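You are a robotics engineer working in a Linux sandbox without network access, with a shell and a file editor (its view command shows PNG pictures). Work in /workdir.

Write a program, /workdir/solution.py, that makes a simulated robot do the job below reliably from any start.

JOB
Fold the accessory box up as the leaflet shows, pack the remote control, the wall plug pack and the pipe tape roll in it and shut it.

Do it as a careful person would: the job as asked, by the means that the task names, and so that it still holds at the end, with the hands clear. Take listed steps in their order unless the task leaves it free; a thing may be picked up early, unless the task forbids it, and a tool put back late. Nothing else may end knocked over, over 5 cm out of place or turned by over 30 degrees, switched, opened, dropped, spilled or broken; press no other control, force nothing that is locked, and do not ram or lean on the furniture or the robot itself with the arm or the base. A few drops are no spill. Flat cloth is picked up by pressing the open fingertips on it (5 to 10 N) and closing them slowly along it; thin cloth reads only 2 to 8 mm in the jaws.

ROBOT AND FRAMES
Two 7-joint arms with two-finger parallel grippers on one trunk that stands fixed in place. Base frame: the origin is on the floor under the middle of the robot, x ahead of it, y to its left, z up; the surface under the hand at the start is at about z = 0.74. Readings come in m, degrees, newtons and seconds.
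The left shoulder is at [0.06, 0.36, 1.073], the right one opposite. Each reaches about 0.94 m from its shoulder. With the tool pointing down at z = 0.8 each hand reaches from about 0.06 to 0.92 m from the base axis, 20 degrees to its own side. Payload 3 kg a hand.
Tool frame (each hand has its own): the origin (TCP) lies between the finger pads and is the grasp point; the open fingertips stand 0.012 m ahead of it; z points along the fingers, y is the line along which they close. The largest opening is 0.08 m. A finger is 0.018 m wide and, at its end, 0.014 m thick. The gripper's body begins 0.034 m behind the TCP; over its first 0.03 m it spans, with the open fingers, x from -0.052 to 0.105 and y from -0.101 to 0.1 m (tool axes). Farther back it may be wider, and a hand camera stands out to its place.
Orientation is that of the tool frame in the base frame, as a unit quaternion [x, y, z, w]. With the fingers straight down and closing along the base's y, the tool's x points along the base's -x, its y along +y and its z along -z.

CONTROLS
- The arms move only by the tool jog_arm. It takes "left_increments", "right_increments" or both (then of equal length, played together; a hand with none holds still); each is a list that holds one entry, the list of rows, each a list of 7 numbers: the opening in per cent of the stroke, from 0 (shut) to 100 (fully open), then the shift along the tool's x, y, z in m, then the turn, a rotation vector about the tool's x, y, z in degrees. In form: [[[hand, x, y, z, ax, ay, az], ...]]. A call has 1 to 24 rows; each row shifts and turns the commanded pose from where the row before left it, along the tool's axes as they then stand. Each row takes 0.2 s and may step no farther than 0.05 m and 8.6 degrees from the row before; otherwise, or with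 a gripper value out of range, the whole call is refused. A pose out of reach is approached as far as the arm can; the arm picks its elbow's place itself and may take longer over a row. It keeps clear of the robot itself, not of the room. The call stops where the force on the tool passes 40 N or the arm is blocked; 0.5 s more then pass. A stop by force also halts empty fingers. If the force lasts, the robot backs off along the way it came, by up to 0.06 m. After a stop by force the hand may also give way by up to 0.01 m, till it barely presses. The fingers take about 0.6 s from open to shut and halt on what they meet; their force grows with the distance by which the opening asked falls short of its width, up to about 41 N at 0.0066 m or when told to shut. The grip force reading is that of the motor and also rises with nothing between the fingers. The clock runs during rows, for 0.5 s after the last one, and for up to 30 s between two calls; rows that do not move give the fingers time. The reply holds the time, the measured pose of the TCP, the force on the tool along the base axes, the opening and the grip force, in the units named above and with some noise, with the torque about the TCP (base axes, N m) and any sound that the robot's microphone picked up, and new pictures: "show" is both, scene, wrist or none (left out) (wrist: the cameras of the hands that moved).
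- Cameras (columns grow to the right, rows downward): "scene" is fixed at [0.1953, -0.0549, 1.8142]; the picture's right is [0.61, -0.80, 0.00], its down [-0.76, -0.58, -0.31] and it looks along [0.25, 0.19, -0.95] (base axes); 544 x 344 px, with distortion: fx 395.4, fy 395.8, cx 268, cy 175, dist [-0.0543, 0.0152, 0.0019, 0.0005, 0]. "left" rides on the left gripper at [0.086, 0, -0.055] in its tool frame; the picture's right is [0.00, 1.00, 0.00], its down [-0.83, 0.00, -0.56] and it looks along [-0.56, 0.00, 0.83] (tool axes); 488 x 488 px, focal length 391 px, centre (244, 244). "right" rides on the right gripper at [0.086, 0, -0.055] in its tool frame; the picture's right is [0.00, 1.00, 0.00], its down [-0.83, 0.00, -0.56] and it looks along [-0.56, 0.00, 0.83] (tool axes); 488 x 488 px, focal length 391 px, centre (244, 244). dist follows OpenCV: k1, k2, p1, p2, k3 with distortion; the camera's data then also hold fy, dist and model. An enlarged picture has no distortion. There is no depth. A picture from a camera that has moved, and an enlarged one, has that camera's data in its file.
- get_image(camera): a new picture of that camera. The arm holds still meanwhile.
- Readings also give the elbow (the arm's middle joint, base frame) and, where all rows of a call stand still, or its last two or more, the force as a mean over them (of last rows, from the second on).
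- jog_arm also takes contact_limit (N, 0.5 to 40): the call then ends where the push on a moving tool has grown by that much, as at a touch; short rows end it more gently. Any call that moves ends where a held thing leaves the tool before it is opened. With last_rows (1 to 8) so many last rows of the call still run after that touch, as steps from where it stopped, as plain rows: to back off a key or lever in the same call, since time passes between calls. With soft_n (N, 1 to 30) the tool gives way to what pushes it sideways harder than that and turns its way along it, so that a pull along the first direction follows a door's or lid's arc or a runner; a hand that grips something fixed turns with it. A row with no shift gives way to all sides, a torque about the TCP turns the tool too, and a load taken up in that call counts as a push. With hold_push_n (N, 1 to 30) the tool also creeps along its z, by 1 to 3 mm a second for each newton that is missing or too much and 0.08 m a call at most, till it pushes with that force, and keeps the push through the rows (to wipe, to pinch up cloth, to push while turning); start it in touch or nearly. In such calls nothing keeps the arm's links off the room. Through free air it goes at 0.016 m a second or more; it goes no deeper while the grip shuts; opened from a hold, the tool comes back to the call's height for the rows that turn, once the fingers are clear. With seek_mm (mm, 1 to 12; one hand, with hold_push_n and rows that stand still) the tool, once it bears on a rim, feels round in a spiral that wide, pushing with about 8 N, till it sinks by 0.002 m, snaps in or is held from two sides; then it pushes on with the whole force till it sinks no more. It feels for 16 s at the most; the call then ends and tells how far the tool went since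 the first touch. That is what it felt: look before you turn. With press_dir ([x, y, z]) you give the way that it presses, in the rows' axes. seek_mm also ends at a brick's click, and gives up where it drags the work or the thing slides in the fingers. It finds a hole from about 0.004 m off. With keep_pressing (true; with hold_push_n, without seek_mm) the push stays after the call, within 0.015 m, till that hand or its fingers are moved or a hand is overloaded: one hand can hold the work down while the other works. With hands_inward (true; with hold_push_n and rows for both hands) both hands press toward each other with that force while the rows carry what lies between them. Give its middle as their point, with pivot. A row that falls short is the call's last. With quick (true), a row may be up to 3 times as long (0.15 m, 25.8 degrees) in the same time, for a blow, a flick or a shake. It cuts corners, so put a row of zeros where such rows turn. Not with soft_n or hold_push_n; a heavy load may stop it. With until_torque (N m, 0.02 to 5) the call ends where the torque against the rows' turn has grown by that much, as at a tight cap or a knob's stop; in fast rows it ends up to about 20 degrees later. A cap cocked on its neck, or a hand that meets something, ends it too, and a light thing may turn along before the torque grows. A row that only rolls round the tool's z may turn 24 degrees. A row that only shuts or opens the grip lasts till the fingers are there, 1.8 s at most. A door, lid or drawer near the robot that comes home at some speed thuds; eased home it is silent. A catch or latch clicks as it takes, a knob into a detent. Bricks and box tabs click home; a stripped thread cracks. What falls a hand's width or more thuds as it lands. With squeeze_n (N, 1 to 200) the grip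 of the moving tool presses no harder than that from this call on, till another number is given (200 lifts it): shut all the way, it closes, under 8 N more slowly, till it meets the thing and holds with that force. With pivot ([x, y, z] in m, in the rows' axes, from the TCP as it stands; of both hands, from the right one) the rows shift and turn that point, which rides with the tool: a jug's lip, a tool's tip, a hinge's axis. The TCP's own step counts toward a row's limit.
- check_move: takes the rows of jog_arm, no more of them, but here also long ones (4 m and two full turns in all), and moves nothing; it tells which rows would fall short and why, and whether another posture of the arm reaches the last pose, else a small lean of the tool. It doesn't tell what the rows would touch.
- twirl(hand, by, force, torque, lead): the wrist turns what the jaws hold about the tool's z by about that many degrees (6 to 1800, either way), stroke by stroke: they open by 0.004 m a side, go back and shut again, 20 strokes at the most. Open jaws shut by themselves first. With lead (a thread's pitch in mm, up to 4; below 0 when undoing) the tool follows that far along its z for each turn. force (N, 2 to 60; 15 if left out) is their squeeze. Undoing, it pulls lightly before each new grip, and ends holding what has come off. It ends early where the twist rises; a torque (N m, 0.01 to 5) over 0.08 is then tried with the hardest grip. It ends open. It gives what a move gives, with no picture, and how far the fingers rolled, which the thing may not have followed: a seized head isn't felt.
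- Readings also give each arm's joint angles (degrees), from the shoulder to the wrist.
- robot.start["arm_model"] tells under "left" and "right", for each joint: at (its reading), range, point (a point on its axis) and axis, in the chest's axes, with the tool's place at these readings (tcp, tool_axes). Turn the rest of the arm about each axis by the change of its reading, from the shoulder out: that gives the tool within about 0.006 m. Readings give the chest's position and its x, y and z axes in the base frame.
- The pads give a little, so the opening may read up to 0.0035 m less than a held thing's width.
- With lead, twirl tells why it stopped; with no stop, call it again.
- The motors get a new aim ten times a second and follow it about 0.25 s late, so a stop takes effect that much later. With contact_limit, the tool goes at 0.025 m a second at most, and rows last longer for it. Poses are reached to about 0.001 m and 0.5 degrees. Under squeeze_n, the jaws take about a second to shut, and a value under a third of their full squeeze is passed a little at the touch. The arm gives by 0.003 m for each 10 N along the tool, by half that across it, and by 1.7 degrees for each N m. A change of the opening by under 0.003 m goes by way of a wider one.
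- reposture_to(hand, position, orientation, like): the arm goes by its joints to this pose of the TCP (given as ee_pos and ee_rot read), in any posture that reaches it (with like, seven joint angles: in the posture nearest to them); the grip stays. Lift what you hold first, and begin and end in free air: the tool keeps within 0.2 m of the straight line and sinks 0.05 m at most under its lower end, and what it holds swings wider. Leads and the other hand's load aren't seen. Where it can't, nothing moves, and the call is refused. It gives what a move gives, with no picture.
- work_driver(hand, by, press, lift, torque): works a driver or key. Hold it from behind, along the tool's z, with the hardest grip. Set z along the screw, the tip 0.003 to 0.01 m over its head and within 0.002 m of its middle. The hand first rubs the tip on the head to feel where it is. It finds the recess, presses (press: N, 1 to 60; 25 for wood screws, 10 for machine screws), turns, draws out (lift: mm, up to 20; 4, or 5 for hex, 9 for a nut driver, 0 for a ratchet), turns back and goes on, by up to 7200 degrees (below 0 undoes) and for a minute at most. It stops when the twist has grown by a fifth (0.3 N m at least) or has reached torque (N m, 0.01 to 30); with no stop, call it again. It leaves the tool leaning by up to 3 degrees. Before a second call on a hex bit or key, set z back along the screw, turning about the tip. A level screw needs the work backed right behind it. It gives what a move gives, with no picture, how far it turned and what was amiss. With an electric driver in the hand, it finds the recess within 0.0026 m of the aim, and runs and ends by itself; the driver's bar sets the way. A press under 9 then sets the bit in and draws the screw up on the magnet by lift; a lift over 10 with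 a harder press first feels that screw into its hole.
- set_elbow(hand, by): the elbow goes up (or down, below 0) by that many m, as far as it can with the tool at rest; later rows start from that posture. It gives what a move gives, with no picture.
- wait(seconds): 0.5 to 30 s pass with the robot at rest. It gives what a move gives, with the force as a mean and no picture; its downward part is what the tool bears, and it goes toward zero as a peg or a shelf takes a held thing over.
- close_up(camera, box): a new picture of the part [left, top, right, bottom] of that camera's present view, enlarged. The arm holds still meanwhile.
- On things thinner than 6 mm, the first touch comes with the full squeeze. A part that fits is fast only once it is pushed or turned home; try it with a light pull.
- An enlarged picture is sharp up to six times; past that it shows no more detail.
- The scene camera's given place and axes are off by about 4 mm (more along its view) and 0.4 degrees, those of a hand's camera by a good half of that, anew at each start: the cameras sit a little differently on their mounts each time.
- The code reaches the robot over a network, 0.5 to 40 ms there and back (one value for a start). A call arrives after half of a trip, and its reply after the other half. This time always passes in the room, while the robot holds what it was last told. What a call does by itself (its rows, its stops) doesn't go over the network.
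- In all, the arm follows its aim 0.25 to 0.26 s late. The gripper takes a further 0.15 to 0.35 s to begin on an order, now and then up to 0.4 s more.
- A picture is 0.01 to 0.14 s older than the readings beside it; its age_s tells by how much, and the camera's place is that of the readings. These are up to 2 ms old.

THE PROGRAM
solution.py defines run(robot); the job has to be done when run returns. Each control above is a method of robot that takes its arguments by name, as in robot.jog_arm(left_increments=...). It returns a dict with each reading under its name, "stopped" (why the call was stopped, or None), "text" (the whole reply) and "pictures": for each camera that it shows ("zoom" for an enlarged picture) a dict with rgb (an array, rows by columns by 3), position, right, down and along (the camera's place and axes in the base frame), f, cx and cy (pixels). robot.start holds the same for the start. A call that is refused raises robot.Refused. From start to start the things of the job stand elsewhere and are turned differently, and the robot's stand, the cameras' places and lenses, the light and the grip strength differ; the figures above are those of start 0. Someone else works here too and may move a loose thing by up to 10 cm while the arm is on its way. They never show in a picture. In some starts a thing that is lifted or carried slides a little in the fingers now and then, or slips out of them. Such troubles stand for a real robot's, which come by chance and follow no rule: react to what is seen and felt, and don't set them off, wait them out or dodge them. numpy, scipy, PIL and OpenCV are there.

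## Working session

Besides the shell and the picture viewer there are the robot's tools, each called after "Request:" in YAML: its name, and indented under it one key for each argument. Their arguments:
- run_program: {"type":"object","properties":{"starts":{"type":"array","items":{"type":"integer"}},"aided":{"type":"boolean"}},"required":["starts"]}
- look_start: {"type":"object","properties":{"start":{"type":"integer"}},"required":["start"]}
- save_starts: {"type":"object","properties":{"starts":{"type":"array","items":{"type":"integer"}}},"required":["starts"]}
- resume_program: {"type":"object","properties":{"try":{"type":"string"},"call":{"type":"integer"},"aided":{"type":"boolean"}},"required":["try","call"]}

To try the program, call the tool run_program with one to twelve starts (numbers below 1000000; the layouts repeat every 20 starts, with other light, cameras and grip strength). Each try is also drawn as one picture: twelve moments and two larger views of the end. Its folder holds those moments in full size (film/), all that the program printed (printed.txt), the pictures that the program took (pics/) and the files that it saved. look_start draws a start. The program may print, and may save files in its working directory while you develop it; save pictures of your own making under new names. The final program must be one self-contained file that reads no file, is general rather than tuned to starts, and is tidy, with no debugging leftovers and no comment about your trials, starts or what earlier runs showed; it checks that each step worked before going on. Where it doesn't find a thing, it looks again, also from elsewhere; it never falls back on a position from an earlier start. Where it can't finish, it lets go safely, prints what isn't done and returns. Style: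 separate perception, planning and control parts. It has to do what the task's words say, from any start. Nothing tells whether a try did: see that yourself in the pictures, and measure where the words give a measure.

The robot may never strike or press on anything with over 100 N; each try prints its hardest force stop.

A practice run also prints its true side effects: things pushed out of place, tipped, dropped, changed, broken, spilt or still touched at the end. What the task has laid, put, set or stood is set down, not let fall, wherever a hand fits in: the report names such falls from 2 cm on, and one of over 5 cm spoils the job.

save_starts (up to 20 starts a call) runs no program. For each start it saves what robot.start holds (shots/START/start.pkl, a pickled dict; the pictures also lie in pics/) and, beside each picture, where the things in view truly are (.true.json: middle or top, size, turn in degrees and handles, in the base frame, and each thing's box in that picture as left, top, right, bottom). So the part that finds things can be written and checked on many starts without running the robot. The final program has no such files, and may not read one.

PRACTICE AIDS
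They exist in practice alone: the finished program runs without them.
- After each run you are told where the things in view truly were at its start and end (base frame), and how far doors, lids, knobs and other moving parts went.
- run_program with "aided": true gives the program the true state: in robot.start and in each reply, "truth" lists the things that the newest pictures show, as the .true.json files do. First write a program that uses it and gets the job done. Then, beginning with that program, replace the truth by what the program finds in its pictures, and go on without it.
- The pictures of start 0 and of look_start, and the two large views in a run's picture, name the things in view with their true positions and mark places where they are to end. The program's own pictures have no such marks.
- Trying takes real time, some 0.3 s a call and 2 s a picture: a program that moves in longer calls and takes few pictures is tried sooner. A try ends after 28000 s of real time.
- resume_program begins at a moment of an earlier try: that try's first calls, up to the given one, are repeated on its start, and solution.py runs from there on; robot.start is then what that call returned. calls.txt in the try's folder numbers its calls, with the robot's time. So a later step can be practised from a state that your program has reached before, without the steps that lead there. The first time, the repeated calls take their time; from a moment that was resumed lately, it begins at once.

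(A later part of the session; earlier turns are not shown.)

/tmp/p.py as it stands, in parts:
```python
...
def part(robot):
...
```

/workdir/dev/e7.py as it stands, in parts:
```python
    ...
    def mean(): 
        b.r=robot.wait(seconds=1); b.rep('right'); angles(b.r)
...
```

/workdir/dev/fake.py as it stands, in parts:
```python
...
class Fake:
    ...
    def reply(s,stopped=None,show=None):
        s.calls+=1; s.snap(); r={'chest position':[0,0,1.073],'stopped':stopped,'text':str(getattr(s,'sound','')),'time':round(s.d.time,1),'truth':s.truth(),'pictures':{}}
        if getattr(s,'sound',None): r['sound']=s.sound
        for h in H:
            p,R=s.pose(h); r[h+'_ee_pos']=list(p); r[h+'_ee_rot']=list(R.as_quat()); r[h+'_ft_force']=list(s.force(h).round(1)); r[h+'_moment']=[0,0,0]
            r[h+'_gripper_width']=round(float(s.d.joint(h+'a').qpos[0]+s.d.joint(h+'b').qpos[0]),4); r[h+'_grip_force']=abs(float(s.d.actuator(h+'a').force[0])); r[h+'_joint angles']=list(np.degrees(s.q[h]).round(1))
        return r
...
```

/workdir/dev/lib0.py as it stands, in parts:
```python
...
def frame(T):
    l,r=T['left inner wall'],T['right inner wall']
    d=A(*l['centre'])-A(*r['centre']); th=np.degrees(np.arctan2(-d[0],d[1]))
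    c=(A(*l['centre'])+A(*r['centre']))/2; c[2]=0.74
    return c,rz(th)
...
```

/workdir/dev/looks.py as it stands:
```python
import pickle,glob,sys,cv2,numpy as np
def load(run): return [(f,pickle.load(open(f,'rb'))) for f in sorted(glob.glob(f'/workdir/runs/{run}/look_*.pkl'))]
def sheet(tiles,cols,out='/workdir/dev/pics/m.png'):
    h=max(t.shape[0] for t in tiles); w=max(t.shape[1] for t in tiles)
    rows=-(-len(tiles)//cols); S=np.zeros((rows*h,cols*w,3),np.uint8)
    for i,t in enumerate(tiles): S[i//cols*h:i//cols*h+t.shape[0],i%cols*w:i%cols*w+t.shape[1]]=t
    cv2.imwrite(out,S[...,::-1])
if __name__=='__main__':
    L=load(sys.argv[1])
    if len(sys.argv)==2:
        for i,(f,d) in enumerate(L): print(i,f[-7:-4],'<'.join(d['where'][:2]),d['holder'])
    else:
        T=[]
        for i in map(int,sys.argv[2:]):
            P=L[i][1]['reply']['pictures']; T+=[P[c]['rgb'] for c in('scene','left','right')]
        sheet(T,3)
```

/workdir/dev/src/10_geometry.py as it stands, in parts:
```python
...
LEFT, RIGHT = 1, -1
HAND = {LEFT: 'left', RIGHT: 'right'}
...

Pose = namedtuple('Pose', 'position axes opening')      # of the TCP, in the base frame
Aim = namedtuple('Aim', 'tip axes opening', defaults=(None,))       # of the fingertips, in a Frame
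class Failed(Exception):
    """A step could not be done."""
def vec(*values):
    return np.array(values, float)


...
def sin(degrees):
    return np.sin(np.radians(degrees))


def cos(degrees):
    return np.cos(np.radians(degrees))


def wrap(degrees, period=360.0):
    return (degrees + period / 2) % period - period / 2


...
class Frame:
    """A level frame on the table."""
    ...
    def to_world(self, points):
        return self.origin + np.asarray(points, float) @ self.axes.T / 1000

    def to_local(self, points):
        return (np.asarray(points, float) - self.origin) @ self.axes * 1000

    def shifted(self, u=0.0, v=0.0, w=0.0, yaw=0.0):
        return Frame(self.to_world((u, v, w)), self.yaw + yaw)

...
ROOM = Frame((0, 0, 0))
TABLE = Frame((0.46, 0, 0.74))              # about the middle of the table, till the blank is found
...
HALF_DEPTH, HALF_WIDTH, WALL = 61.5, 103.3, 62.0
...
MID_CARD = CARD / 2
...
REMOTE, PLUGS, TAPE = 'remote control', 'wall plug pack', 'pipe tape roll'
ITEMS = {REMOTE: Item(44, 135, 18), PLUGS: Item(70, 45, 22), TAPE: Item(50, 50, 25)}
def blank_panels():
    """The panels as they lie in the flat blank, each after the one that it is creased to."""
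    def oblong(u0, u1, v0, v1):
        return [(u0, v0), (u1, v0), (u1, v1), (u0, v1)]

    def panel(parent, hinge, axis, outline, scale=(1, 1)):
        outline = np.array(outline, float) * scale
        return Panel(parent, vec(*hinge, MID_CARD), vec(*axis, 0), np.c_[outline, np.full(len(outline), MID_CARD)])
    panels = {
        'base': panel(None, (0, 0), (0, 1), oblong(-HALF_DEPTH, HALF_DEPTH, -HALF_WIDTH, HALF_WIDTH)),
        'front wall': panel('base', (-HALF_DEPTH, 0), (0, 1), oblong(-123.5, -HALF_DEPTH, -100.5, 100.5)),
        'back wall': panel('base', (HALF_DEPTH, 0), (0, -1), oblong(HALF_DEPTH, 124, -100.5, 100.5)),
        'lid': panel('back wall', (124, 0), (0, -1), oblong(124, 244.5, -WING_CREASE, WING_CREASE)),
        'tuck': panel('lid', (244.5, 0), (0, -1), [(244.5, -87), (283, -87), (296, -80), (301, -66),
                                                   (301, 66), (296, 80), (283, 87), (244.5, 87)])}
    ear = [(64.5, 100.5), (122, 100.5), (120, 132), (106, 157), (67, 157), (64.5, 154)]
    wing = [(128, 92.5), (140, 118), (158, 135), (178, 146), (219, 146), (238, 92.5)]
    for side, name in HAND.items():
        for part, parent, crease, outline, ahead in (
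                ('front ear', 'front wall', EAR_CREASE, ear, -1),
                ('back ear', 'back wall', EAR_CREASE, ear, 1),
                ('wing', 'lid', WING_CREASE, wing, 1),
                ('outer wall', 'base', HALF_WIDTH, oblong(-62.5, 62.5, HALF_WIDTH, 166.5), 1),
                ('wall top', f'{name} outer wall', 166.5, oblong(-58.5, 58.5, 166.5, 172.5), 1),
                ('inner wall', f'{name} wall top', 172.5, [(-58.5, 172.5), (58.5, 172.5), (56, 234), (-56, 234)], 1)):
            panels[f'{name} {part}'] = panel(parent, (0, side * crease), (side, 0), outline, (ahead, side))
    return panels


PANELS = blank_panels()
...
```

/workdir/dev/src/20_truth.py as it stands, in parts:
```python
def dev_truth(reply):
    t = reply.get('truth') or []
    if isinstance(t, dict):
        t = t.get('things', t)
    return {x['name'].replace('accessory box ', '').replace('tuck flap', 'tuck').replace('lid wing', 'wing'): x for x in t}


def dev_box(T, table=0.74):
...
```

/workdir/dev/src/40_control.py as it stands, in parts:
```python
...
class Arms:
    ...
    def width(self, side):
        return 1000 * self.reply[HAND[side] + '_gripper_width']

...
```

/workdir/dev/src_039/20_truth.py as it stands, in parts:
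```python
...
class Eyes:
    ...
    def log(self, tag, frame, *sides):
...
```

View /workdir/dev/pics/m.png

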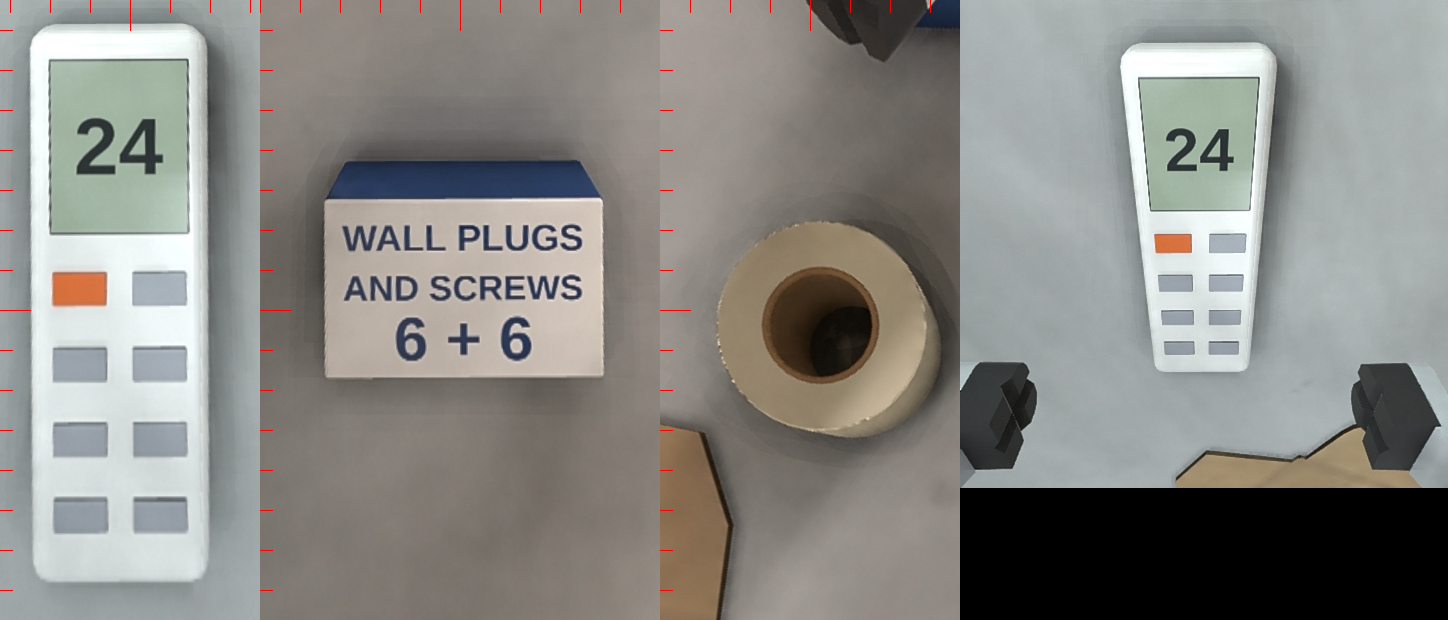

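```bash
cd /workdir/dev; python - <<'E'
p='src/10_geometry.py'; s=open(p).read()
s=s.replace("""    panels = {
        'base'""","""    notch = [(-123.5 + 11 * cos(angle), 11 * sin(angle)) for angle in range(90, -91, -45)]
    panels = {
        'base'""")
s=s.replace("""oblong(-123.5, -HALF_DEPTH, -100.5, 100.5)),""","""oblong(-123.5, -HALF_DEPTH, -100.5, 100.5) + notch),""")
s=s.rstrip('\n')+'''


def panel_places(folds):
    """For each panel, the rotation and offset that take it from the flat blank to its place in the box frame."""
    places = {None: (np.eye(3), np.zeros(3))}
    for name, panel in PANELS.items():
        rotation, offset = places[panel.parent]
        bend = cv2.Rodrigues(panel.axis * np.radians(folds[name]))[0]
        places[name] = rotation @ bend, offset + rotation @ (panel.hinge - bend @ panel.hinge)
    return places


'''
open(p,'w').write(s)
E
cat > src/25_eyes.py <<'E'
# ======================================================================================================
# Perception
# ======================================================================================================

CARD_TINT = 0.22            # card is redder than the table by more than this, as a log of red over blue
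MOUNT_ERROR = np.array([2.5, 2.5, 3.5, 0.25, 0.25, 0.25])       # of a hand's camera: mm, then degrees

# Points along the panels' outlines, in the flat blank: the panel's index, the place, the way along the outline.
Rim = namedtuple('Rim', 'panel point along')


def blank_rim(spacing=7.0):
    samples = []
    for index, panel in enumerate(PANELS.values()):
        for start, end in zip(panel.outline, np.roll(panel.outline, -1, axis=0)):
            length = np.linalg.norm(end - start)
            count = max(1, round(length / spacing))
            samples += [(index, start + (end - start) * (k + 0.5) / count, (end - start) / length) for k in range(count)]
    return Rim(*map(np.array, zip(*samples)))


RIM = blank_rim()


def hand_spheres(reply, name):
    """Centres and radii (m) of spheres that enclose a hand and its forearm."""
    tcp, axes = np.array(reply[name + '_ee_pos']), Rotation.from_quat(reply[name + '_ee_rot']).as_matrix()
    half = 500 * reply[name + '_gripper_width']
    spheres = [(0, sign * (half + y), z, radius) for sign in (-1, 1)
               for y, z, radius in ((7, 4, 16), (9, -10, 17), (14, -26, 19))]
    spheres += [(0, y, z, 30) for y in range(-80, 81, 20) for z in (-55, -80)]
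    spheres += [(-35, 0, -62, 30), (50, 0, -65, 25), (86, 0, -55, 24), (0, 0, -125, 58), (0, 0, -170, 68)]
    spheres = np.array(spheres, float) / 1000
    forearm = np.linspace(tcp - 0.22 * axes[:, 2], reply[name + '_elbow'], 8)
    return np.vstack([tcp + spheres[:, :3] @ axes.T, forearm]), np.r_[spheres[:, 3], np.full(len(forearm), 0.085)]


def pick(image, pixels):
    """The values of an image at pixels between its own; pixels is an array of rows of (column, row)."""
    pixels = np.clip(pixels, -1000, 2000).astype(np.float32)
    return cv2.remap(image, pixels.reshape(len(pixels), -1, 2), None, cv2.INTER_LINEAR).reshape(pixels.shape[:-1])


class View:
    """A picture of a hand's camera."""

    def __init__(self, reply, side, correction, neutral):
        picture = reply['pictures'][HAND[side]]
        self.side, self.rgb = side, picture['rgb']
        self.focal, self.centre = picture['f'], vec(picture['cx'], picture['cy'])
        self.given = np.array(picture['position']), np.array([picture['right'], picture['down'], picture['along']])
        self.correct(correction)
        light = np.log(cv2.GaussianBlur(self.rgb.astype(np.float32), (0, 0), 0.7) + 8)
        self.shade = light.mean(axis=2)
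        self.tint = light[..., 0] - light[..., 2]
        self.clear = self._clear_of_hands(reply)
        self.neutral = float(np.percentile(self.tint[self.clear > 0], 30)) if neutral is None else neutral
        self.card = np.clip((self.tint - self.neutral) / CARD_TINT * 2 - 2, -1, 1) * self.clear

    def correct(self, correction):
        """Takes the camera to sit off its given place and axes by that much."""
        position, axes = self.given
        self.position = position + correction[:3] @ axes / 1000
        self.axes = cv2.Rodrigues(np.radians(correction[3:]))[0] @ axes

    def project(self, points):
        local = (points - self.position) @ self.axes.T
        return self.centre + self.focal * local[..., :2] / np.maximum(local[..., 2:], 0.02)

    def _clear_of_hands(self, reply):
        clear = np.zeros(self.tint.shape, np.float32)
        clear[3:-3, 3:-3] = 1
        for name in HAND.values():
            for centre, radius in zip(*hand_spheres(reply, name)):
                depth = (centre - self.position) @ self.axes[2]
                if depth > 2.5 * radius:
                    column, row = self.project(centre)
                    cv2.circle(clear, (round(column), round(row)), round(1.15 * self.focal * radius / depth), 0, -1)
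        return clear


class Shape:
    """The card as it would stand at a frame and with given fold angles."""

    def __init__(self, frame, folds):
        self.frame = frame
        self.places = list(panel_places(folds).values())[1:]

    def rim(self, chosen=slice(None), face=0.0):
        """Points of the rim, on the card's one or other face, in the base frame."""
        rotations, offsets = (np.array(part)[RIM.panel[chosen]] for part in zip(*self.places))
        points = RIM.point[chosen] + np.multiply.outer(face, (0, 0, MID_CARD))
        return self.frame.to_world(np.einsum('nij,nj->ni', rotations, points) + offsets)

    def across_rim(self, view):
        """Where the rim lies in a view, and the directions across it."""
        rotations = np.array([rotation for rotation, _ in self.places])[RIM.panel]
        points = self.rim()
        pixels = view.project(points)
        along = view.project(points + np.einsum('nij,nj->ni', rotations, RIM.along) @ self.frame.axes.T / 1000) - pixels
        return pixels, along[:, ::-1] * (1, -1) / np.maximum(np.linalg.norm(along, axis=1, keepdims=True), 0.25)

    def mask(self, view, shrink=1, faces=(0,)):
        """The pixels of a view that the card covers."""
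        mask = np.zeros(view.card[::shrink, ::shrink].shape, np.uint8)
        for panel, (rotation, offset) in zip(PANELS.values(), self.places):
            for face in faces:
                corners = self.frame.to_world((panel.outline + (0, 0, face * MID_CARD)) @ rotation.T + offset)
                cv2.fillPoly(mask, [np.round(view.project(corners) * 8 / shrink).astype(np.int32)], 1, shift=3)
        return mask

    def outline(self, view):
        """The rim's points that stand out against the background: their indices, faces and outward directions."""
        mask = self.mask(view, faces=(-1, 0, 1)).astype(np.float32)
        pixels, across = self.across_rim(view)
        outward = across * np.sign(pick(mask, pixels - 4 * across) - pick(mask, pixels + 4 * across))[:, None]
        face = np.sign(np.sum((view.project(self.rim(face=np.ones(len(pixels)))) - pixels) * outward, axis=1))
        pixels = view.project(self.rim(face=face))
        seen = ((pick(mask, pixels + 1.7 * outward) < 0.3) & (pick(mask, pixels + 4 * outward) < 0.1)
                & (pick(mask, pixels - 3 * outward) > 0.9) & (pick(view.clear, pixels) > 0.9))
        return np.flatnonzero(seen), face[seen], outward[seen]

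    def in_sight(self, view, points):
        """Which of the points no panel hides from the view."""
        eye, points = self.frame.to_local(view.position), self.frame.to_local(points)
        free = np.ones(len(points), bool)
        for panel, (rotation, offset) in zip(PANELS.values(), self.places):
            start, ends = (eye - offset) @ rotation - (0, 0, MID_CARD), (points - offset) @ rotation - (0, 0, MID_CARD)
            behind = (start[2] * ends[:, 2] < 0) & (abs(ends[:, 2]) > 2)
            hits = (start + (ends - start) * start[2] / np.where(behind, start[2] - ends[:, 2], 1)[:, None])[:, :2]
            free &= ~(behind & np.all((hits > panel.outline.min(0)[:2]) & (hits < panel.outline.max(0)[:2]), axis=1))
        return free


def overlap(views, shape):
    """How many more pixels of card than of background a shape covers."""
    return sum(4 * float(np.sum(view.card[::2, ::2] * shape.mask(view, 2))) for view in views)


def edge_strength(views, shape, name):
    """How well the pictures show an edge along the free rim of a panel."""
    panel, strengths = PANELS[name], []
    free = ((RIM.panel == list(PANELS).index(name))
            & (np.linalg.norm(np.cross(RIM.point - panel.hinge, panel.axis), axis=1) > 12))
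    for view in views:
        pixels, across = (part[free] for part in shape.across_rim(view))
        profiles = pixels[:, None] + np.arange(-3, 4)[:, None] * across[:, None]
        strength = sum(np.ptp(pick(image, profiles), axis=1) for image in (view.shade, view.tint))
        strengths += list(strength[shape.in_sight(view, shape.rim(free)) & (pick(view.clear, pixels) > 0.9)])
    return np.sum(np.tanh(np.array(strengths) / 0.4)) / (len(strengths) + 4)


def card_edges(view, shape, reach):
    """Finds the card's edge within reach of a shape's outline; gives the outline, where it is, and the share found."""
    chosen, face, outward = shape.outline(view)
    if not len(chosen):
        return (chosen, face, outward, np.zeros(0)), np.zeros(0, bool)
    pixels = view.project(shape.rim(chosen, face))
    offsets = np.arange(-reach - 2, reach + 2.1, 0.5)
    profiles = pixels[:, None] + offsets[:, None] * outward[:, None]
    tint = np.minimum(pick(view.tint, profiles) - view.neutral, 3 * CARD_TINT)
    drop = (tint[:, :-6] - tint[:, 6:]) * pick(view.clear, profiles[:, 6:])
    best = np.argmax(drop * np.exp(-0.3 * (offsets[3:-3] / reach) ** 2), axis=1)
    peak = np.maximum(drop - 0.6 * drop.max(axis=1, keepdims=True), 0) * (abs(offsets[3:-3] - offsets[3 + best, None]) < 2.1)
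    found = (drop[np.arange(len(best)), best] > 0.6 * CARD_TINT) & (peak.sum(axis=1) > 0)
    offset = (peak @ offsets[3:-3])[found] / peak.sum(axis=1)[found]
    return (chosen[found], face[found], outward[found], np.sum(pixels * outward, axis=1)[found] + offset), found


def item_template(name, scale):
    """An accessory's top as it looks from above, with a margin of table; scale is in mm a pixel."""
    def patch(colour, u, v, width, length):
        image[(abs(across - u) < width / 2) & (abs(up - v) < length / 2)] = colour
    item, fine = ITEMS[name], 4
    columns, rows = (round((size + 8) / scale) for size in item[:2])
    across, up = np.meshgrid(*((np.arange(count * fine) + 0.5 - count * fine / 2) * scale / fine for count in (columns, rows)))
    image = np.full((*across.shape, 3), 130, np.float32)
    if name == REMOTE:
        patch((230, 230, 230), 0, 0, item.width, item.length)
        patch((150, 172, 148), 0, 38, 34.5, 42)
        patch((100, 115, 100), 0, 38, 21, 13)
        for v in (3.6, -14.8, -33, -51.2):
            for u in (-10, 10):
                patch((215, 105, 50) if u < 0 < v else (150, 155, 168), u, v, 13.5, 8.3)
    elif name == PLUGS:
        image[:] = (105, 110, 125)
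        patch((215, 215, 215), 0, 0, item.width, item.length)
        for place in ((0, 12.5, 60, 6.5), (0, 0, 60, 6.5), (-13, -12.7, 8, 11), (0, -12.7, 8, 4), (13, -12.7, 8, 11)):
            patch((125, 135, 160), *place)
    else:
        for radius, colour in ((item.width / 2, (205, 195, 165)), (14, (125, 90, 50)), (12.5, (65, 50, 35))):
            image[np.hypot(across, up) < radius] = colour
    return cv2.resize(image, (columns, rows), interpolation=cv2.INTER_AREA)


def match_item(view, name, frame, reach, scale):
    """The best match of an accessory that lies turned like the frame and within reach of it: likeness and frame."""
    template = cv2.GaussianBlur(item_template(name, scale), (0, 0), 0.7)
    half = round(reach / scale)
    u, v = np.meshgrid(*((np.arange(count + 2 * half) + 0.5 - count / 2 - half) * scale for count in template.shape[1::-1]))
    pixels = view.project(frame.to_world(np.dstack([u, v, np.full(u.shape, ITEMS[name].height)])))
    pixels = np.clip(pixels, -1000, 2000).astype(np.float32)
    blur = 0.4 * scale * view.focal / 1000 / np.linalg.norm(view.position - frame.origin)
    top = cv2.remap(cv2.GaussianBlur(view.rgb, (0, 0), blur), pixels, None, cv2.INTER_LINEAR, borderMode=cv2.BORDER_REPLICATE)
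    likeness = cv2.matchTemplate(top.astype(np.float32), template, cv2.TM_CCOEFF_NORMED)
    clear = cv2.matchTemplate(cv2.remap(view.clear, pixels, None, cv2.INTER_NEAREST), np.ones(template.shape[:2], np.float32),
                              cv2.TM_CCORR) / template[..., 0].size
    likeness[clear < 0.8] = 0
    _, best, _, (column, row) = cv2.minMaxLoc(likeness)
    return best, frame.shifted((column - half) * scale, (row - half) * scale)


class Eyes:
    """Finds the box and the accessories in the pictures of the two hand cameras."""

    def __init__(self):
        self.corrections = {side: np.zeros(6) for side in HAND}
        self.neutrals = dict.fromkeys(HAND)

    def views(self, replies):
        views = [View(reply, side, self.corrections[side], self.neutrals[side]) for reply in replies for side in HAND]
        self.neutrals = {view.side: view.neutral for view in views[:2]}
        return views

    def find_box(self, replies, near, folds, free=()):
        """Where the box stands and how the free panels are folded; it is sought near the frame, then everywhere."""
        views = self.views(replies)
        for search in (False, True):
            box, angles = self._cover(views, self._search(views, near, folds) if search else near, folds, free)
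            box, angles, fit = self._align(views, box, angles, free)
            if fit > 0.6:
                break
        else:
            raise Failed('the box is not seen')
        for name in free:
            if 'ear' in name or 'wing' in name:
                angles[name] = max(np.arange(-6.0, 130, 2), key=lambda angle: edge_strength(
                    views, Shape(box, {**angles, name: angle}), name))
        return box, angles

    def calibrate(self, replies, box, folds, leeway):
        """Corrects the cameras' mounts so that all pictures agree on the box; its height may change by about leeway mm."""
        return self._align(self.views(replies), box, folds, (), leeway)[0]

    def find_item(self, replies, name, near, reach):
        """The frame of an accessory that lies within reach (mm) of the given one, or None."""
        views = self.views(replies)
        turns = [0] if name == TAPE else range(0, 360, 10)
        coarse = [(*match_item(view, name, Frame(near.origin, 90 + yaw), reach, 3.0), view) for view in views for yaw in turns]
        _, spot, view = max(coarse, key=lambda match: match[0])
        for step, scale in ((3, 1.0), (1, 0.5)):
            turns = [0] if name == TAPE else step * np.arange(-2, 3)
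            likeness, spot = max((match_item(view, name, spot.shifted(yaw=yaw), 6 * scale, scale) for yaw in turns),
                                 key=lambda match: match[0])
        self.likeness = likeness
        return spot if likeness > 0.6 else None

    @staticmethod
    def _search(views, near, folds):
        """The frame, out of a coarse grid over the table, at which the panels fall on most card."""
        points = np.array([(corner + 2 * panel.outline.mean(0)) / 3 @ rotation.T + offset for panel, (rotation, offset)
                           in zip(PANELS.values(), Shape(ROOM, folds).places) for corner in panel.outline])
        origins = np.array([(x, y, near.origin[2]) for x in np.arange(0.25, 0.68, 0.012) for y in np.arange(-0.26, 0.26, 0.012)])
        yaws = np.arange(-60, 61, 5)
        scores = [sum(pick(view.card, view.project(origins[:, None] + Frame((0, 0, 0), yaw).to_world(points))).sum(axis=1)
                      for view in views) for yaw in yaws]
        best_yaw, best_origin = np.unravel_index(np.argmax(scores), np.shape(scores))
        return Frame(origins[best_origin], yaws[best_yaw])

    @staticmethod
    def _cover(views, box, folds, free):
        """Shifts and folds the shape, one freedom at a time, till it covers the most card."""
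        def shape(values):
            return box.shifted(*values[:2], 0, values[2]), {**folds, **{name: folds[name] + by for name, by in zip(free, values[3:])}}

        def gain(values):
            return overlap(views, Shape(*shape(values))) - 3 * np.abs(values).sum()
        values = np.zeros(3 + len(free))
        for shift, swing, count in ((8, 8, 8), (8, 6, 3), (4, 4, 2), (4, 2, 2), (2, 2, 1), (2, 1, 1)):
            for index, step in enumerate(np.diag([shift, shift, shift / 3] + [swing] * len(free))):
                most = count if index > 2 else 2
                values = max((values + times * step for times in range(-most, most + 1)), key=gain)
        return shape(values)

    def _align(self, views, box, folds, free, leeway=None):
        """Fits the shape's outline to the card's edges, with leeway also its height and the cameras' mounts.

        Gives the frame, the fold angles and the share of the outline that lies on an edge.
        """
        def shape(values):
            if leeway:
                for view in views:
                    view.correct(values[-12:-6] if view.side == LEFT else values[-6:])
            return (box.shifted(*values[:2], values[-13] if leeway else 0, values[2]),
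                    {**folds, **{name: folds[name] + by for name, by in zip(free, values[3:])}})

        def gaps(values):
            card = Shape(*shape(values))
            return np.concatenate([np.sum(view.project(card.rim(chosen, face)) * outward, axis=1) - edge
                                   for view, (chosen, face, outward, edge) in zip(views, edges)])
        spread = np.r_[10, 10, 3, np.full(len(free), 5), [leeway, *MOUNT_ERROR, *MOUNT_ERROR] if leeway else []]
        values = np.r_[np.zeros(3 + len(free)), [0, *self.corrections[LEFT], *self.corrections[RIGHT]] if leeway else []]
        for reach in (12, 8, 5, 3, 3):
            edges, found = zip(*(card_edges(view, Shape(*shape(values)), reach) for view in views))
            weights = 0.5 / np.sqrt(1 + (3 * gaps(values) / reach) ** 2)
            values = least_squares(lambda trial: np.r_[weights * gaps(trial), trial / spread], values,
                                   x_scale=spread, max_nfev=4).x
        if leeway:
            self.corrections = {LEFT: values[-12:-6], RIGHT: values[-6:]}
        self.fit = np.sum(abs(gaps(values)) < 2.5) / max(30, sum(map(len, found)))
        return (*shape(values), self.fit)


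E
cat > ev.py <<'E'
from looks import *
import os,time
def code(files=('10_geometry.py','20_truth.py','25_eyes.py')):
    g={'__name__':'sol'}; exec(compile(''.join(open('/workdir/dev/src/'+f).read() for f in files),'sol','exec'),g); return g
g=code(); globals().update({k:v for k,v in g.items() if not k.startswith('__')})
def err(box,T):
    t=dev_box(T); return np.round([*t.to_local(box.origin),wrap(box.yaw-t.yaw)],1).tolist()
def start(L,leeway=0.5):
    E=Eyes(); flat=dict.fromkeys(PANELS,0.0); R=[L[0][1]['reply'],L[1][1]['reply']]
    box,_=E.find_box(R[:1],TABLE,flat); f0=E.fit; e0=err(box,dev_truth(R[0]))
    box=E.calibrate(R,box,flat,leeway); box=E.calibrate(R,box,flat,leeway)
    return E,box,R,f0,e0
def draw(E,reply,box,folds):
    out=[]
    for v in E.views([reply]):
        im=(v.rgb*(0.6+0.4*v.clear[...,None])).astype(np.uint8).copy(); S=Shape(box,folds); P=S.rim()
        for p in v.project(P)[S.in_sight(v,P)]: cv2.circle(im,tuple(np.round(p).astype(int).tolist()),0,(0,0,255),-1)
        ch,face,o=S.outline(v)
        if len(ch):
            for p in v.project(S.rim(ch,face)): cv2.circle(im,tuple(np.round(p).astype(int).tolist()),1,(255,0,0),-1)
        out.append(im)
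    return out
def runs(pat): return [os.path.basename(r) for r in sorted(glob.glob('/workdir/runs/'+pat))]
if __name__=='__main__':
    for run in runs(sys.argv[1]):
        L=load(run); t=time.time()
        try: E,box,R,f0,e0=start(L,float(sys.argv[2]))
        except Failed as e: print(run,e); continue
        print(run,f'{f0:.2f}',e0,f'{E.fit:.2f}',err(box,dev_truth(R[1])),np.round(E.corrections[1],1).tolist(),np.round(E.corrections[-1],1).tolist(),f'{time.time()-t:.1f}s')
E
python ev.py '04[01]_*' 0.5; tail -n 2 /tmp/t0.txt | cut -c1-150; grep '!!!' /tmp/t0.txt
```

```text
040_start24 0.96 [-0.1, -2.4, 0.0, 0.1] 0.95 [0.6, 0.0, -0.4, -0.1] [0.9, 0.4, 0.4, 0.2, -0.3, 0.0] [-0.4, 0.5, -1.6, 0.0, -0.1, 0.3] 6.2s
040_start31 0.97 [-2.5, -2.7, 0.0, -0.8] 0.98 [0.3, -0.7, 0.0, -0.3] [0.4, -0.4, -2.2, -0.0, -0.2, 0.2] [0.6, 1.6, 2.6, 0.3, -0.0, 0.1] 4.1s
040_start36 1.00 [-1.4, -0.2, 0.0, 0.4] 0.96 [0.9, -0.3, -0.5, 0.1] [0.1, 1.6, -2.1, 0.3, -0.2, 0.0] [-1.1, 0.5, -0.7, 0.1, 0.2, 0.0] 6.4s
040_start39 0.89 [-0.4, -1.8, 0.0, 1.0] 0.97 [-0.1, 0.1, -0.2, 0.5] [-0.5, 0.4, 4.1, 0.1, 0.1, 0.1] [0.6, -1.8, -4.4, 0.1, -0.1, -0.1] 4.7s
041_start0 0.86 [-2.2, -2.3, 0.0, 0.2] 0.98 [-0.8, 0.1, 0.0, 0.0] [-0.6, -0.1, 3.3, 0.2, -0.1, 0.1] [1.8, -0.1, 0.4, 0.1, -0.2, 0.1] 1.9s
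041_start10 1.00 [-1.0, -2.0, 0.0, 0.2] 0.98 [-0.2, -0.1, -0.1, 0.3] [1.4, -0.8, 0.7, 0.2, -0.1, -0.1] [0.2, 0.4, -1.3, 0.1, -0.1, 0.3] 2.0s
041_start16 0.92 [-1.2, -1.7, 0.0, 0.5] 0.97 [0.2, 0.1, -0.1, 0.2] [-1.2, 1.2, 4.0, 0.1, -0.2, 0.2] [-0.2, -1.2, -4.3, 0.2, 0.0, -0.1] 4.9s
041_start2 0.96 [1.6, -1.4, 0.0, -0.6] 0.97 [0.1, -0.2, 0.0, -0.2] [-0.7, -1.9, 0.7, -0.0, -0.1, -0.1] [0.8, -1.2, 2.6, 0.1, -0.1, 0.0] 2.5s
041_start3 0.97 [-0.8, -1.8, 0.0, -0.2] 0.98 [-0.4, -0.1, 0.0, -0.2] [-0.3, 0.0, 4.7, -0.0, -0.2, 0.1] [1.9, 0.8, 0.4, -0.0, 0.0, -0.0] 1.9s
041_start4 1.00 [0.2, -2.5, 0.0, 0.0] 0.96 [-0.1, -0.2, -0.1, -0.1] [0.4, -0.2, -1.2, 0.1, -0.2, -0.2] [1.7, -1.2, -0.5, 0.1, -0.0, -0.0] 3.8s
041_start5 0.93 [2.0, 1.1, 0.0, -0.3] 0.98 [0.5, -0.2, 0.1, -0.0] [-1.1, -1.8, 0.8, -0.1, 0.0, 0.1] [0.4, -0.1, 3.4, -0.0, 0.1, 0.1] 2.6s
041_start7 0.80 [-4.4, 0.5, 0.0, 0.2] 0.98 [-0.3, -0.3, 0.3, -0.1] [2.2, -0.1, 6.3, 0.1, -0.2, 0.1] [-0.4, 2.7, 3.6, 0.1, 0.1, -0.0] 4.7s
calls 337 time 589 hardest 32
real 204
```

```bash
cd /workdir/dev; cat > ev2.py <<'E'
from ev import *
def free_of(d):
    w=d['where'][1].split(':'); h=d['holder']; s=HAND[-h] if h else ''
    return {'fold_front_wall':['front wall'],'fold_back_wall':['back wall','lid'],'fold_ears':['back wall','lid',s+' front ear',s+' back ear'],
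      'fold_side_wall':['back wall','lid'],'fold_wing':['lid',s+' wing'],'open_lid_wide':['lid','tuck'],'pack':['lid','tuck'],
      'bring_lid_forward':['lid','tuck'],'shut_lid':['lid','front wall']}.get(w[0])
sh=lambda k:''.join(w[0] for w in k.split())
if __name__=='__main__':
  tiles=[]
  for run in runs(sys.argv[1]):
    L=load(run); E,box,R,f0,e0=start(L); out=[]
    T=dev_truth(R[0]); T.update(dev_truth(R[1]))
    for n in ITEMS:
        s=E.find_item(R,n,Frame((.52,.3 if n==REMOTE else -.3,.74)),300); t=T[n]
        out.append(f"{sh(n)} {E.likeness:.2f} "+(str(np.round([*(s.origin[:2]-t['centre'][:2])*1000,wrap(s.yaw-t['yaw'],180)*(n!=TAPE)],1).tolist()) if s else 'NONE'))
    print(run,' '.join(out))
    for i,(f,d) in enumerate(L[2:],2):
        r=d['reply']; T=dev_truth(r); w=d['where']; t0=time.time()
        if not w: continue
        if w[0].startswith('pick_up'):
            hand=min(HAND,key=lambda s:r[HAND[s]+'_ee_pos'][2]); p=np.array(r[HAND[hand]+'_ee_pos'])
            n=min(d['spots'],key=lambda k:np.linalg.norm(d['spots'][k][0][:2]-p[:2]))
            s=E.find_item([r],n,Frame(d['spots'][n][0]),130); t=T[n]
            print('  ',i,sh(n),f'{E.likeness:.2f}',np.round([*(s.origin[:2]-t['centre'][:2])*1000,wrap(s.yaw-t['yaw'],180)*(n!=TAPE)],1).tolist() if s else None,end='')
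        elif w[0].startswith('look'):
            free=free_of(d); prior=Frame(*d['box'])
            try: box,folds=E.find_box([r],prior,d['folds'],free)
            except Failed as e: print('\n  ',i,w[1],'FAILED',round(E.fit,2),end=''); tiles+=draw(E,r,prior,d['folds']); continue
            print('\n  ',i,w[1].split(':')[0][5:],f'{E.fit:.2f}',err(box,T) if 'accessory box' in T else '',' '.join(f"{sh(k)} {folds[k]:.0f}/{T[k]['now']:.0f}" if k in T else f'{sh(k)} {folds[k]:.0f}/?' for k in free),end='')
            if str(i) in sys.argv[2:]: tiles+=draw(E,r,box,folds)
    print()
  if tiles: sheet(tiles[:8],4)
E
python ev2.py 041_start7; python ev2.py 041_start2
```

```text
041_start7 rc 0.84 [0.2, 2.0, 0.0] wpp 0.85 [-0.8, -1.2, 0.0] ptr 0.95 [-1.0, -1.0, 0.0]
   2 rc 0.79 [0.8, 1.3, 1.0]   3 ptr 0.85 [-2.0, 1.0, 0.0]
   4 front_wall 1.00 [-0.4, -1.1, 0.0, -0.2] fw -1/0
   5 front_wall 0.98 [-0.4, 0.5, 0.5, 0.0] fw 63/63
   6 back_wall 0.95 [0.7, 0.3, 0.5, 0.3] bw 68/68 l 8/8
   7 ears 0.97 [1.3, -0.3, 0.5, -0.2] bw 70/67 l 5/8 rfe 92/93 rbe 94/92
   8 ears 0.95 [-0.6, 0.2, 0.5, -0.2] bw 69/68 l 7/8 lfe 96/93 lbe 92/92
   9 side_wall 0.97 [-0.4, -0.4, 0.5, -0.1] bw 85/84 l 8/9
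   10 side_wall 0.99 [0.4, -0.1, 0.5, -0.4] bw 87/86 l 8/9
   11 wing 0.99 [1.0, 2.7, 0.5, -0.2] l -4/-2 rw 22/98
   12 wing 0.94 [1.4, -1.7, 0.5, 0.4] l -6/-2 lw 22/?
   13 lid_wide 0.97 [-0.2, 0.4, 0.5, -0.2] l -48/? t 55/56   14 rc 0.58 None   15 rc 0.76 [1.2, 2.2, 0.0]
   16  0.97 [-0.2, 0.1, 0.5, -0.1] l -47/? t 55/55   17 wpp 0.82 [-0.8, -0.6, 0.0]   18 wpp 0.73 [-0.6, 2.1, 0.0]
   19  0.97 [-0.3, -0.1, 0.5, -0.1] l -47/? t 55/55   20 ptr 0.92 [-0.5, -1.0, 0.0]
   21  0.97 [-0.4, 0.1, 0.5, -0.1] l -47/? t 54/55
   22 _lid_forward 1.00 [-0.2, 0.2, 0.5, -0.3] l 18/18 t 56/56
   23 lid 0.99 [-0.1, 0.3, 0.5, -0.1] l 93/94 fw 85/84
041_start2 rc 0.84 [0.5, 2.0, 0.0] wpp 0.84 [0.0, 0.3, 0.0] ptr 0.92 [1.0, -0.5, 0.0]
   2 ptr 0.79 [0.0, 0.0, 0.0]   3 ptr 0.88 [0.0, 0.0, 0.0]   4 ptr 0.83 [0.0, 0.0, 0.0]
   5 front_wall 0.94 [-0.3, 1.0, 0.0, -0.1] fw 0/0
   6 front_wall 0.97 [-0.2, -0.4, 0.2, 0.2] fw 64/65
   7 back_wall 0.94 [2.0, -0.3, 0.2, 0.5] bw 70/68 l 5/8
   8 ears 0.96 [2.1, 0.1, 0.2, -0.6] bw 71/68 l 4/8 rfe 92/93 rbe 94/92
   9 ears 0.95 [-0.6, -0.8, 0.2, -0.3] bw 67/68 l 9/8 lfe 96/93 lbe 90/91
   10 side_wall 0.97 [-1.1, -1.5, 0.2, -0.1] bw 83/84 l 9/9
   11 side_wall 1.00 [0.7, 1.8, 0.2, -0.1] bw 85/86 l 8/9
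   12 wing 0.98 [1.2, 1.7, 0.2, -0.4] l -5/-2 rw 22/98
   13 wing 0.99 [1.0, -0.3, 0.2, -0.4] l -6/-2 lw 24/?
   14 lid_wide 0.96 [0.1, -0.3, 0.2, -0.1] l -49/? t 56/56   15 rc 0.78 [1.4, 1.5, 0.0]
   16  0.96 [0.5, -0.5, 0.2, 0.1] l -49/? t 55/56   17 wpp 0.81 [0.4, 0.2, 0.0]
   18  0.95 [0.5, -0.3, 0.2, 0.1] l -49/? t 55/56   19 ptr 0.88 [0.0, -0.5, 0.0]
   20  0.96 [0.9, 0.2, 0.2, 0.3] l -49/? t 56/56
   21 _lid_forward 0.99 [-0.2, 0.3, 0.2, 0.1] l 16/15 t 55/57
   22 lid 0.99  l 92/95 fw 85/84
```

```bash
cd /workdir/dev; python - <<'E'
from ev2 import *
L=load('041_start7'); E,box,R,f0,e0=start(L)
d=L[11][1]; r=d['reply']; V=E.views([r])
box,folds=E.find_box([r],Frame(*d['box']),d['folds'],['lid'])
print([(a,round(edge_strength(V,Shape(box,{**folds,'right wing':a}),'right wing'),2)) for a in range(0,130,6)])
t=draw(E,r,box,{**folds,'right wing':98}); t2=draw(E,r,box,{**folds,'right wing':22})
up=lambda im:cv2.resize(im[170:420,60:310],None,fx=1.95,fy=1.95,interpolation=cv2.INTER_CUBIC)
v=E.views([L[14][1]['reply']])[0]
sheet([up(t[1]),up(t2[1]),(v.rgb*(0.6+0.4*v.clear[...,None])).astype(np.uint8)],3)
E
```

```text
[(0, np.float32(0.14)), (6, np.float32(0.18)), (12, np.float32(0.26)), (18, np.float32(0.56)), (24, np.float32(0.68)), (30, np.float32(0.3)), (36, np.float32(0.28)), (42, np.float32(0.25)), (48, np.float32(0.22)), (54, np.float32(0.2)), (60, np.float32(0.16)), (66, np.float32(0.13)), (72, np.float32(0.13)), (78, np.float32(0.14)), (84, np.float32(0.2)), (90, np.float32(0.3)), (96, np.float32(0.57)), (102, np.float32(0.65)), (108, np.float32(0.6)), (114, np.float32(0.33)), (120, np.float32(0.26)), (126, np.float32(0.23))]
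```

View /workdir/dev/pics/m.png

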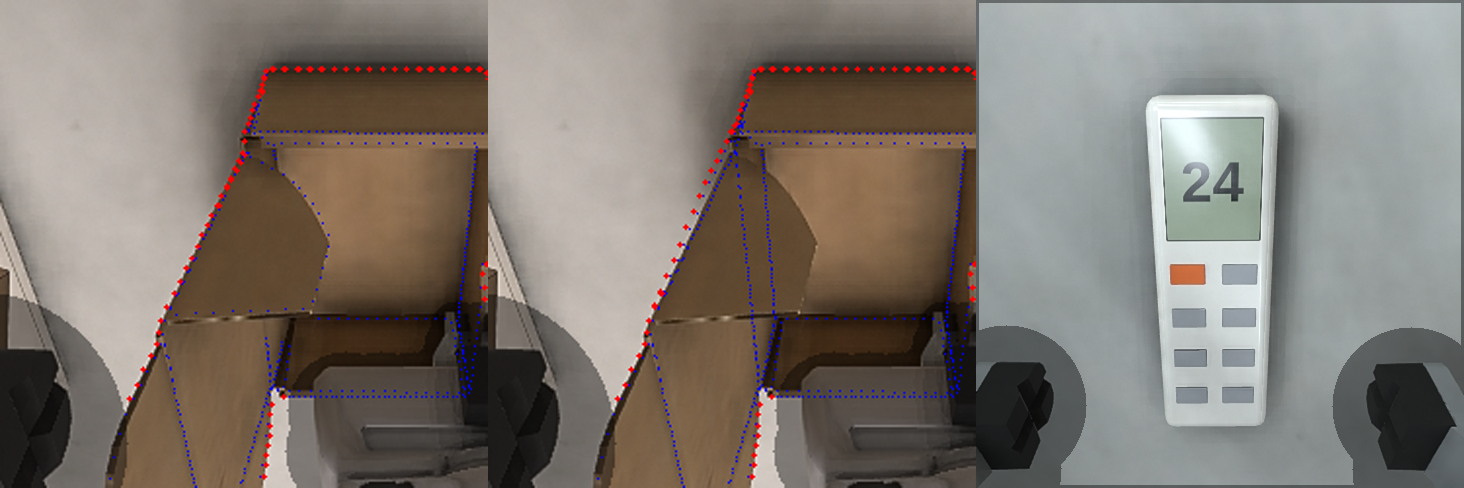

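```bash
cd /workdir/dev; python - <<'E'
p='src/25_eyes.py'; s=open(p).read()
s=s.replace('''    """How well the pictures show an edge along the free rim of a panel."""''','''    """How well the pictures show an edge, with card on both sides of it, along the free rim of a panel."""''')
s=s.replace("""        strength = sum(np.ptp(pick(image, profiles), axis=1) for image in (view.shade, view.tint))
""","""        strength = np.ptp(pick(view.shade, profiles), axis=1) * np.all(pick(view.card, profiles[:, ::6]) > 0, axis=1)
""")
s=s.replace("np.tanh(np.array(strengths) / 0.4)","np.tanh(np.array(strengths) / 0.3)")
s=s.replace("""                angles[name] = max(np.arange(-6.0, 130, 2), key=lambda angle: edge_strength(
                    views, Shape(box, {**angles, name: angle}), name))
""","""                strength, angle = max((edge_strength(views, Shape(box, {**angles, name: angle}), name), angle)
                                      for angle in np.arange(30.0, 124, 2))
                self.strength = strength
                angles[name] = angle if strength > 0.33 else min(angles[name], 45.0)
""")
s=s.replace("image = np.full((*across.shape, 3), 130, np.float32)","image = np.full((*across.shape, 3), 150, np.float32)")
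s=s.replace("""        patch((150, 172, 148), 0, 38, 34.5, 42)
        patch((100, 115, 100), 0, 38, 21, 13)
        for v in (3.6, -14.8, -33, -51.2):""","""        patch((155, 175, 152), 0, 37.3, 34.5, 42)
        patch((110, 125, 110), 0, 37.3, 21, 13)
        for v in (2.8, -15.5, -33.6, -51.7):""")
s=s.replace("""    template = cv2.GaussianBlur(item_template(name, scale), (0, 0), 0.7)
""","""    blur = max(1.5, 0.6 * scale)
    template = cv2.GaussianBlur(item_template(name, scale), (0, 0), blur / scale)
""")
s=s.replace("""    blur = 0.4 * scale * view.focal / 1000 / np.linalg.norm(view.position - frame.origin)
    top = cv2.remap(cv2.GaussianBlur(view.rgb, (0, 0), blur), pixels, None, cv2.INTER_LINEAR, borderMode=cv2.BORDER_REPLICATE)
""","""    smooth = cv2.GaussianBlur(view.rgb, (0, 0), blur * view.focal / 1000 / np.linalg.norm(view.position - frame.origin))
    top = cv2.remap(smooth, pixels, None, cv2.INTER_LINEAR, borderMode=cv2.BORDER_REPLICATE)
""")
open(p,'w').write(s)
E
cat > ev3.py <<'E'
from ev2 import *
# items: true and false likeness; ears/wings strengths
for run in runs(sys.argv[1]):
    L=load(run); E,box,R,f0,e0=start(L); out=[]
    T=dev_truth(R[0]); T.update(dev_truth(R[1]))
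    def show(n,s,t): return f"{sh(n)} {E.likeness:.2f} "+(','.join(f'{x:.0f}' for x in [*(s.origin[:2]-t['centre'][:2])*1000,wrap(s.yaw-t['yaw'],180)*(n!=TAPE)]) if s else 'NONE')
    for n in ITEMS:
        s=E.find_item(R,n,Frame((.52,.3 if n==REMOTE else -.3,.74)),300); out.append(show(n,s,T[n]))
        E.find_item(R,n,Frame((.52,-.36 if n==REMOTE else .36,.74)),300); out.append(f'(x{E.likeness:.2f})')
    out.append('|')
    for i,(f,d) in enumerate(L[2:],2):
        r=d['reply']; T=dev_truth(r); w=d['where']
        if not w: continue
        if w[0].startswith('pick_up'):
            hand=min(HAND,key=lambda s:r[HAND[s]+'_ee_pos'][2]); p=np.array(r[HAND[hand]+'_ee_pos'])
            n=min(d['spots'],key=lambda k:np.linalg.norm(d['spots'][k][0][:2]-p[:2]))
            out.append(show(n,E.find_item([r],n,Frame(d['spots'][n][0]),130),T[n]))
        elif w[1].startswith(('fold_ears','fold_wing','fold_back_wall','fold_side')):
            s=HAND[-d['holder']]
            names=[s+' front ear',s+' back ear'] if w[1].startswith(('fold_ears','fold_back')) else [s+' wing']
            for n in names:
                b,f=E.find_box([r],Frame(*d['box']),{**d['folds'],n:92},['back wall','lid',n]); out.append(f"{sh(n)}{f[n]:.0f}/{T[n]['now'] if n in T else -1:.0f}s{E.strength:.2f}")
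    print(run[4:],' '.join(out))
E
python ev3.py '041_start[0-3]*' > /tmp/a.txt & python ev3.py '041_start[4-9]' > /tmp/b.txt; python ev3.py '040*' >> /tmp/b.txt; wait; cat /tmp/a.txt /tmp/b.txt
```

```text
start0 rc 0.85 -1,-2,0 (x0.49) wpp 0.88 0,-1,0 (x0.53) ptr 0.96 0,-1,-0 (x0.50) | wpp 0.83 0,-1,0 ptr 0.76 -0,1,-0 lfe45/0s0.18 lbe-1/0s0.26 rfe92/94s0.79 rbe94/91s0.76 lfe92/94s0.60 lbe90/91s0.63 lw46/-1s0.40
start10 rc 0.86 2,1,0 (x0.50) wpp 0.86 1,1,0 (x0.56) ptr 0.95 0,1,-0 (x0.70) | lfe45/0s0.19 lbe-1/-1s0.18 rfe92/94s0.79 rbe94/91s0.73 lfe98/94s0.60 lbe92/91s0.65 lw46/-1s0.42 rw32/-1s0.43 rw94/-1s0.73 lw94/-1s0.55 rc 0.63 2,1,0 wpp 0.54 NONE ptr 0.81 1,1,-0
start16 rc 0.88 -2,2,0 (x0.51) wpp 0.89 0,0,0 (x0.55) ptr 0.96 1,-0,-0 (x0.61) | rc 0.80 -2,2,0 wpp 0.79 -0,1,0
start2 rc 0.87 1,2,0 (x0.50) wpp 0.88 0,0,0 (x0.59) ptr 0.93 1,-0,0 (x0.49) | ptr 0.84 0,0,0 ptr 0.88 0,-1,0 ptr 0.88 0,0,0 lfe45/0s0.19 lbe45/-1s0.22 rfe92/93s0.78 rbe94/92s0.71 lfe92/93s0.60 lbe90/91s0.60 lw30/-1s0.37 rw32/1s0.51 rw98/98s0.69 lw96/-1s0.49 rc 0.86 1,2,0 wpp 0.79 0,0,0 ptr 0.89 0,-1,0
start3 rc 0.85 3,-0,0 (x0.49) wpp 0.86 1,1,0 (x0.58) ptr 0.96 0,-1,-0 (x0.59) | rfe45/-0s0.20 rbe45/0s0.20 lfe98/93s0.67 lbe92/91s0.57 rfe96/95s0.77 rbe88/90s0.73
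start4 rc 0.85 -1,3,0 (x0.50) wpp 0.88 1,0,-1 (x0.56) ptr 0.96 1,0,0 (x0.64) | wpp 0.85 1,0,0
start5 rc 0.86 5,1,1 (x0.50) wpp 0.86 1,-2,0 (x0.53) ptr 0.93 1,-1,0 (x0.60) | wpp 0.81 -0,0,0
start7 rc 0.88 1,2,0 (x0.50) wpp 0.89 -1,-2,0 (x0.61) ptr 0.96 -1,-1,0 (x0.53) | rc 0.83 1,2,1 ptr 0.89 -2,1,0 lfe45/0s0.18 lbe-1/0s0.20 rfe90/93s0.74 rbe94/92s0.71 lfe96/93s0.47 lbe94/92s0.52 lw45/-1s0.30 rw34/-1s0.47 rw104/98s0.67 lw98/-1s0.45 rc 0.62 -25,-36,0 rc 0.78 1,3,1 wpp 0.83 -1,-1,1 wpp 0.86 -0,2,0 ptr 0.96 -0,-1,0
start24 rc 0.85 -0,2,0 (x0.50) wpp 0.88 1,1,-1 (x0.58) ptr 0.96 1,1,0 (x0.56) | wpp 0.85 1,2,-1 ptr 0.80 0,1,0
start31 rc 0.82 -2,0,0 (x0.48) wpp 0.89 0,-1,1 (x0.54) ptr 0.94 2,-1,0 (x0.51) | rc 0.73 -2,1,0 wpp 0.83 1,1,0 ptr 0.79 0,2,0
start36 rc 0.88 -1,1,0 (x0.49) wpp 0.89 0,-1,0 (x0.52) ptr 0.96 1,0,-0 (x0.53) | rc 0.77 -1,2,0 wpp 0.75 -1,-0,0
start39 rc 0.83 -2,3,0 (x0.51) wpp 0.88 0,-0,0 (x0.56) ptr 0.94 2,0,0 (x0.52) |
```

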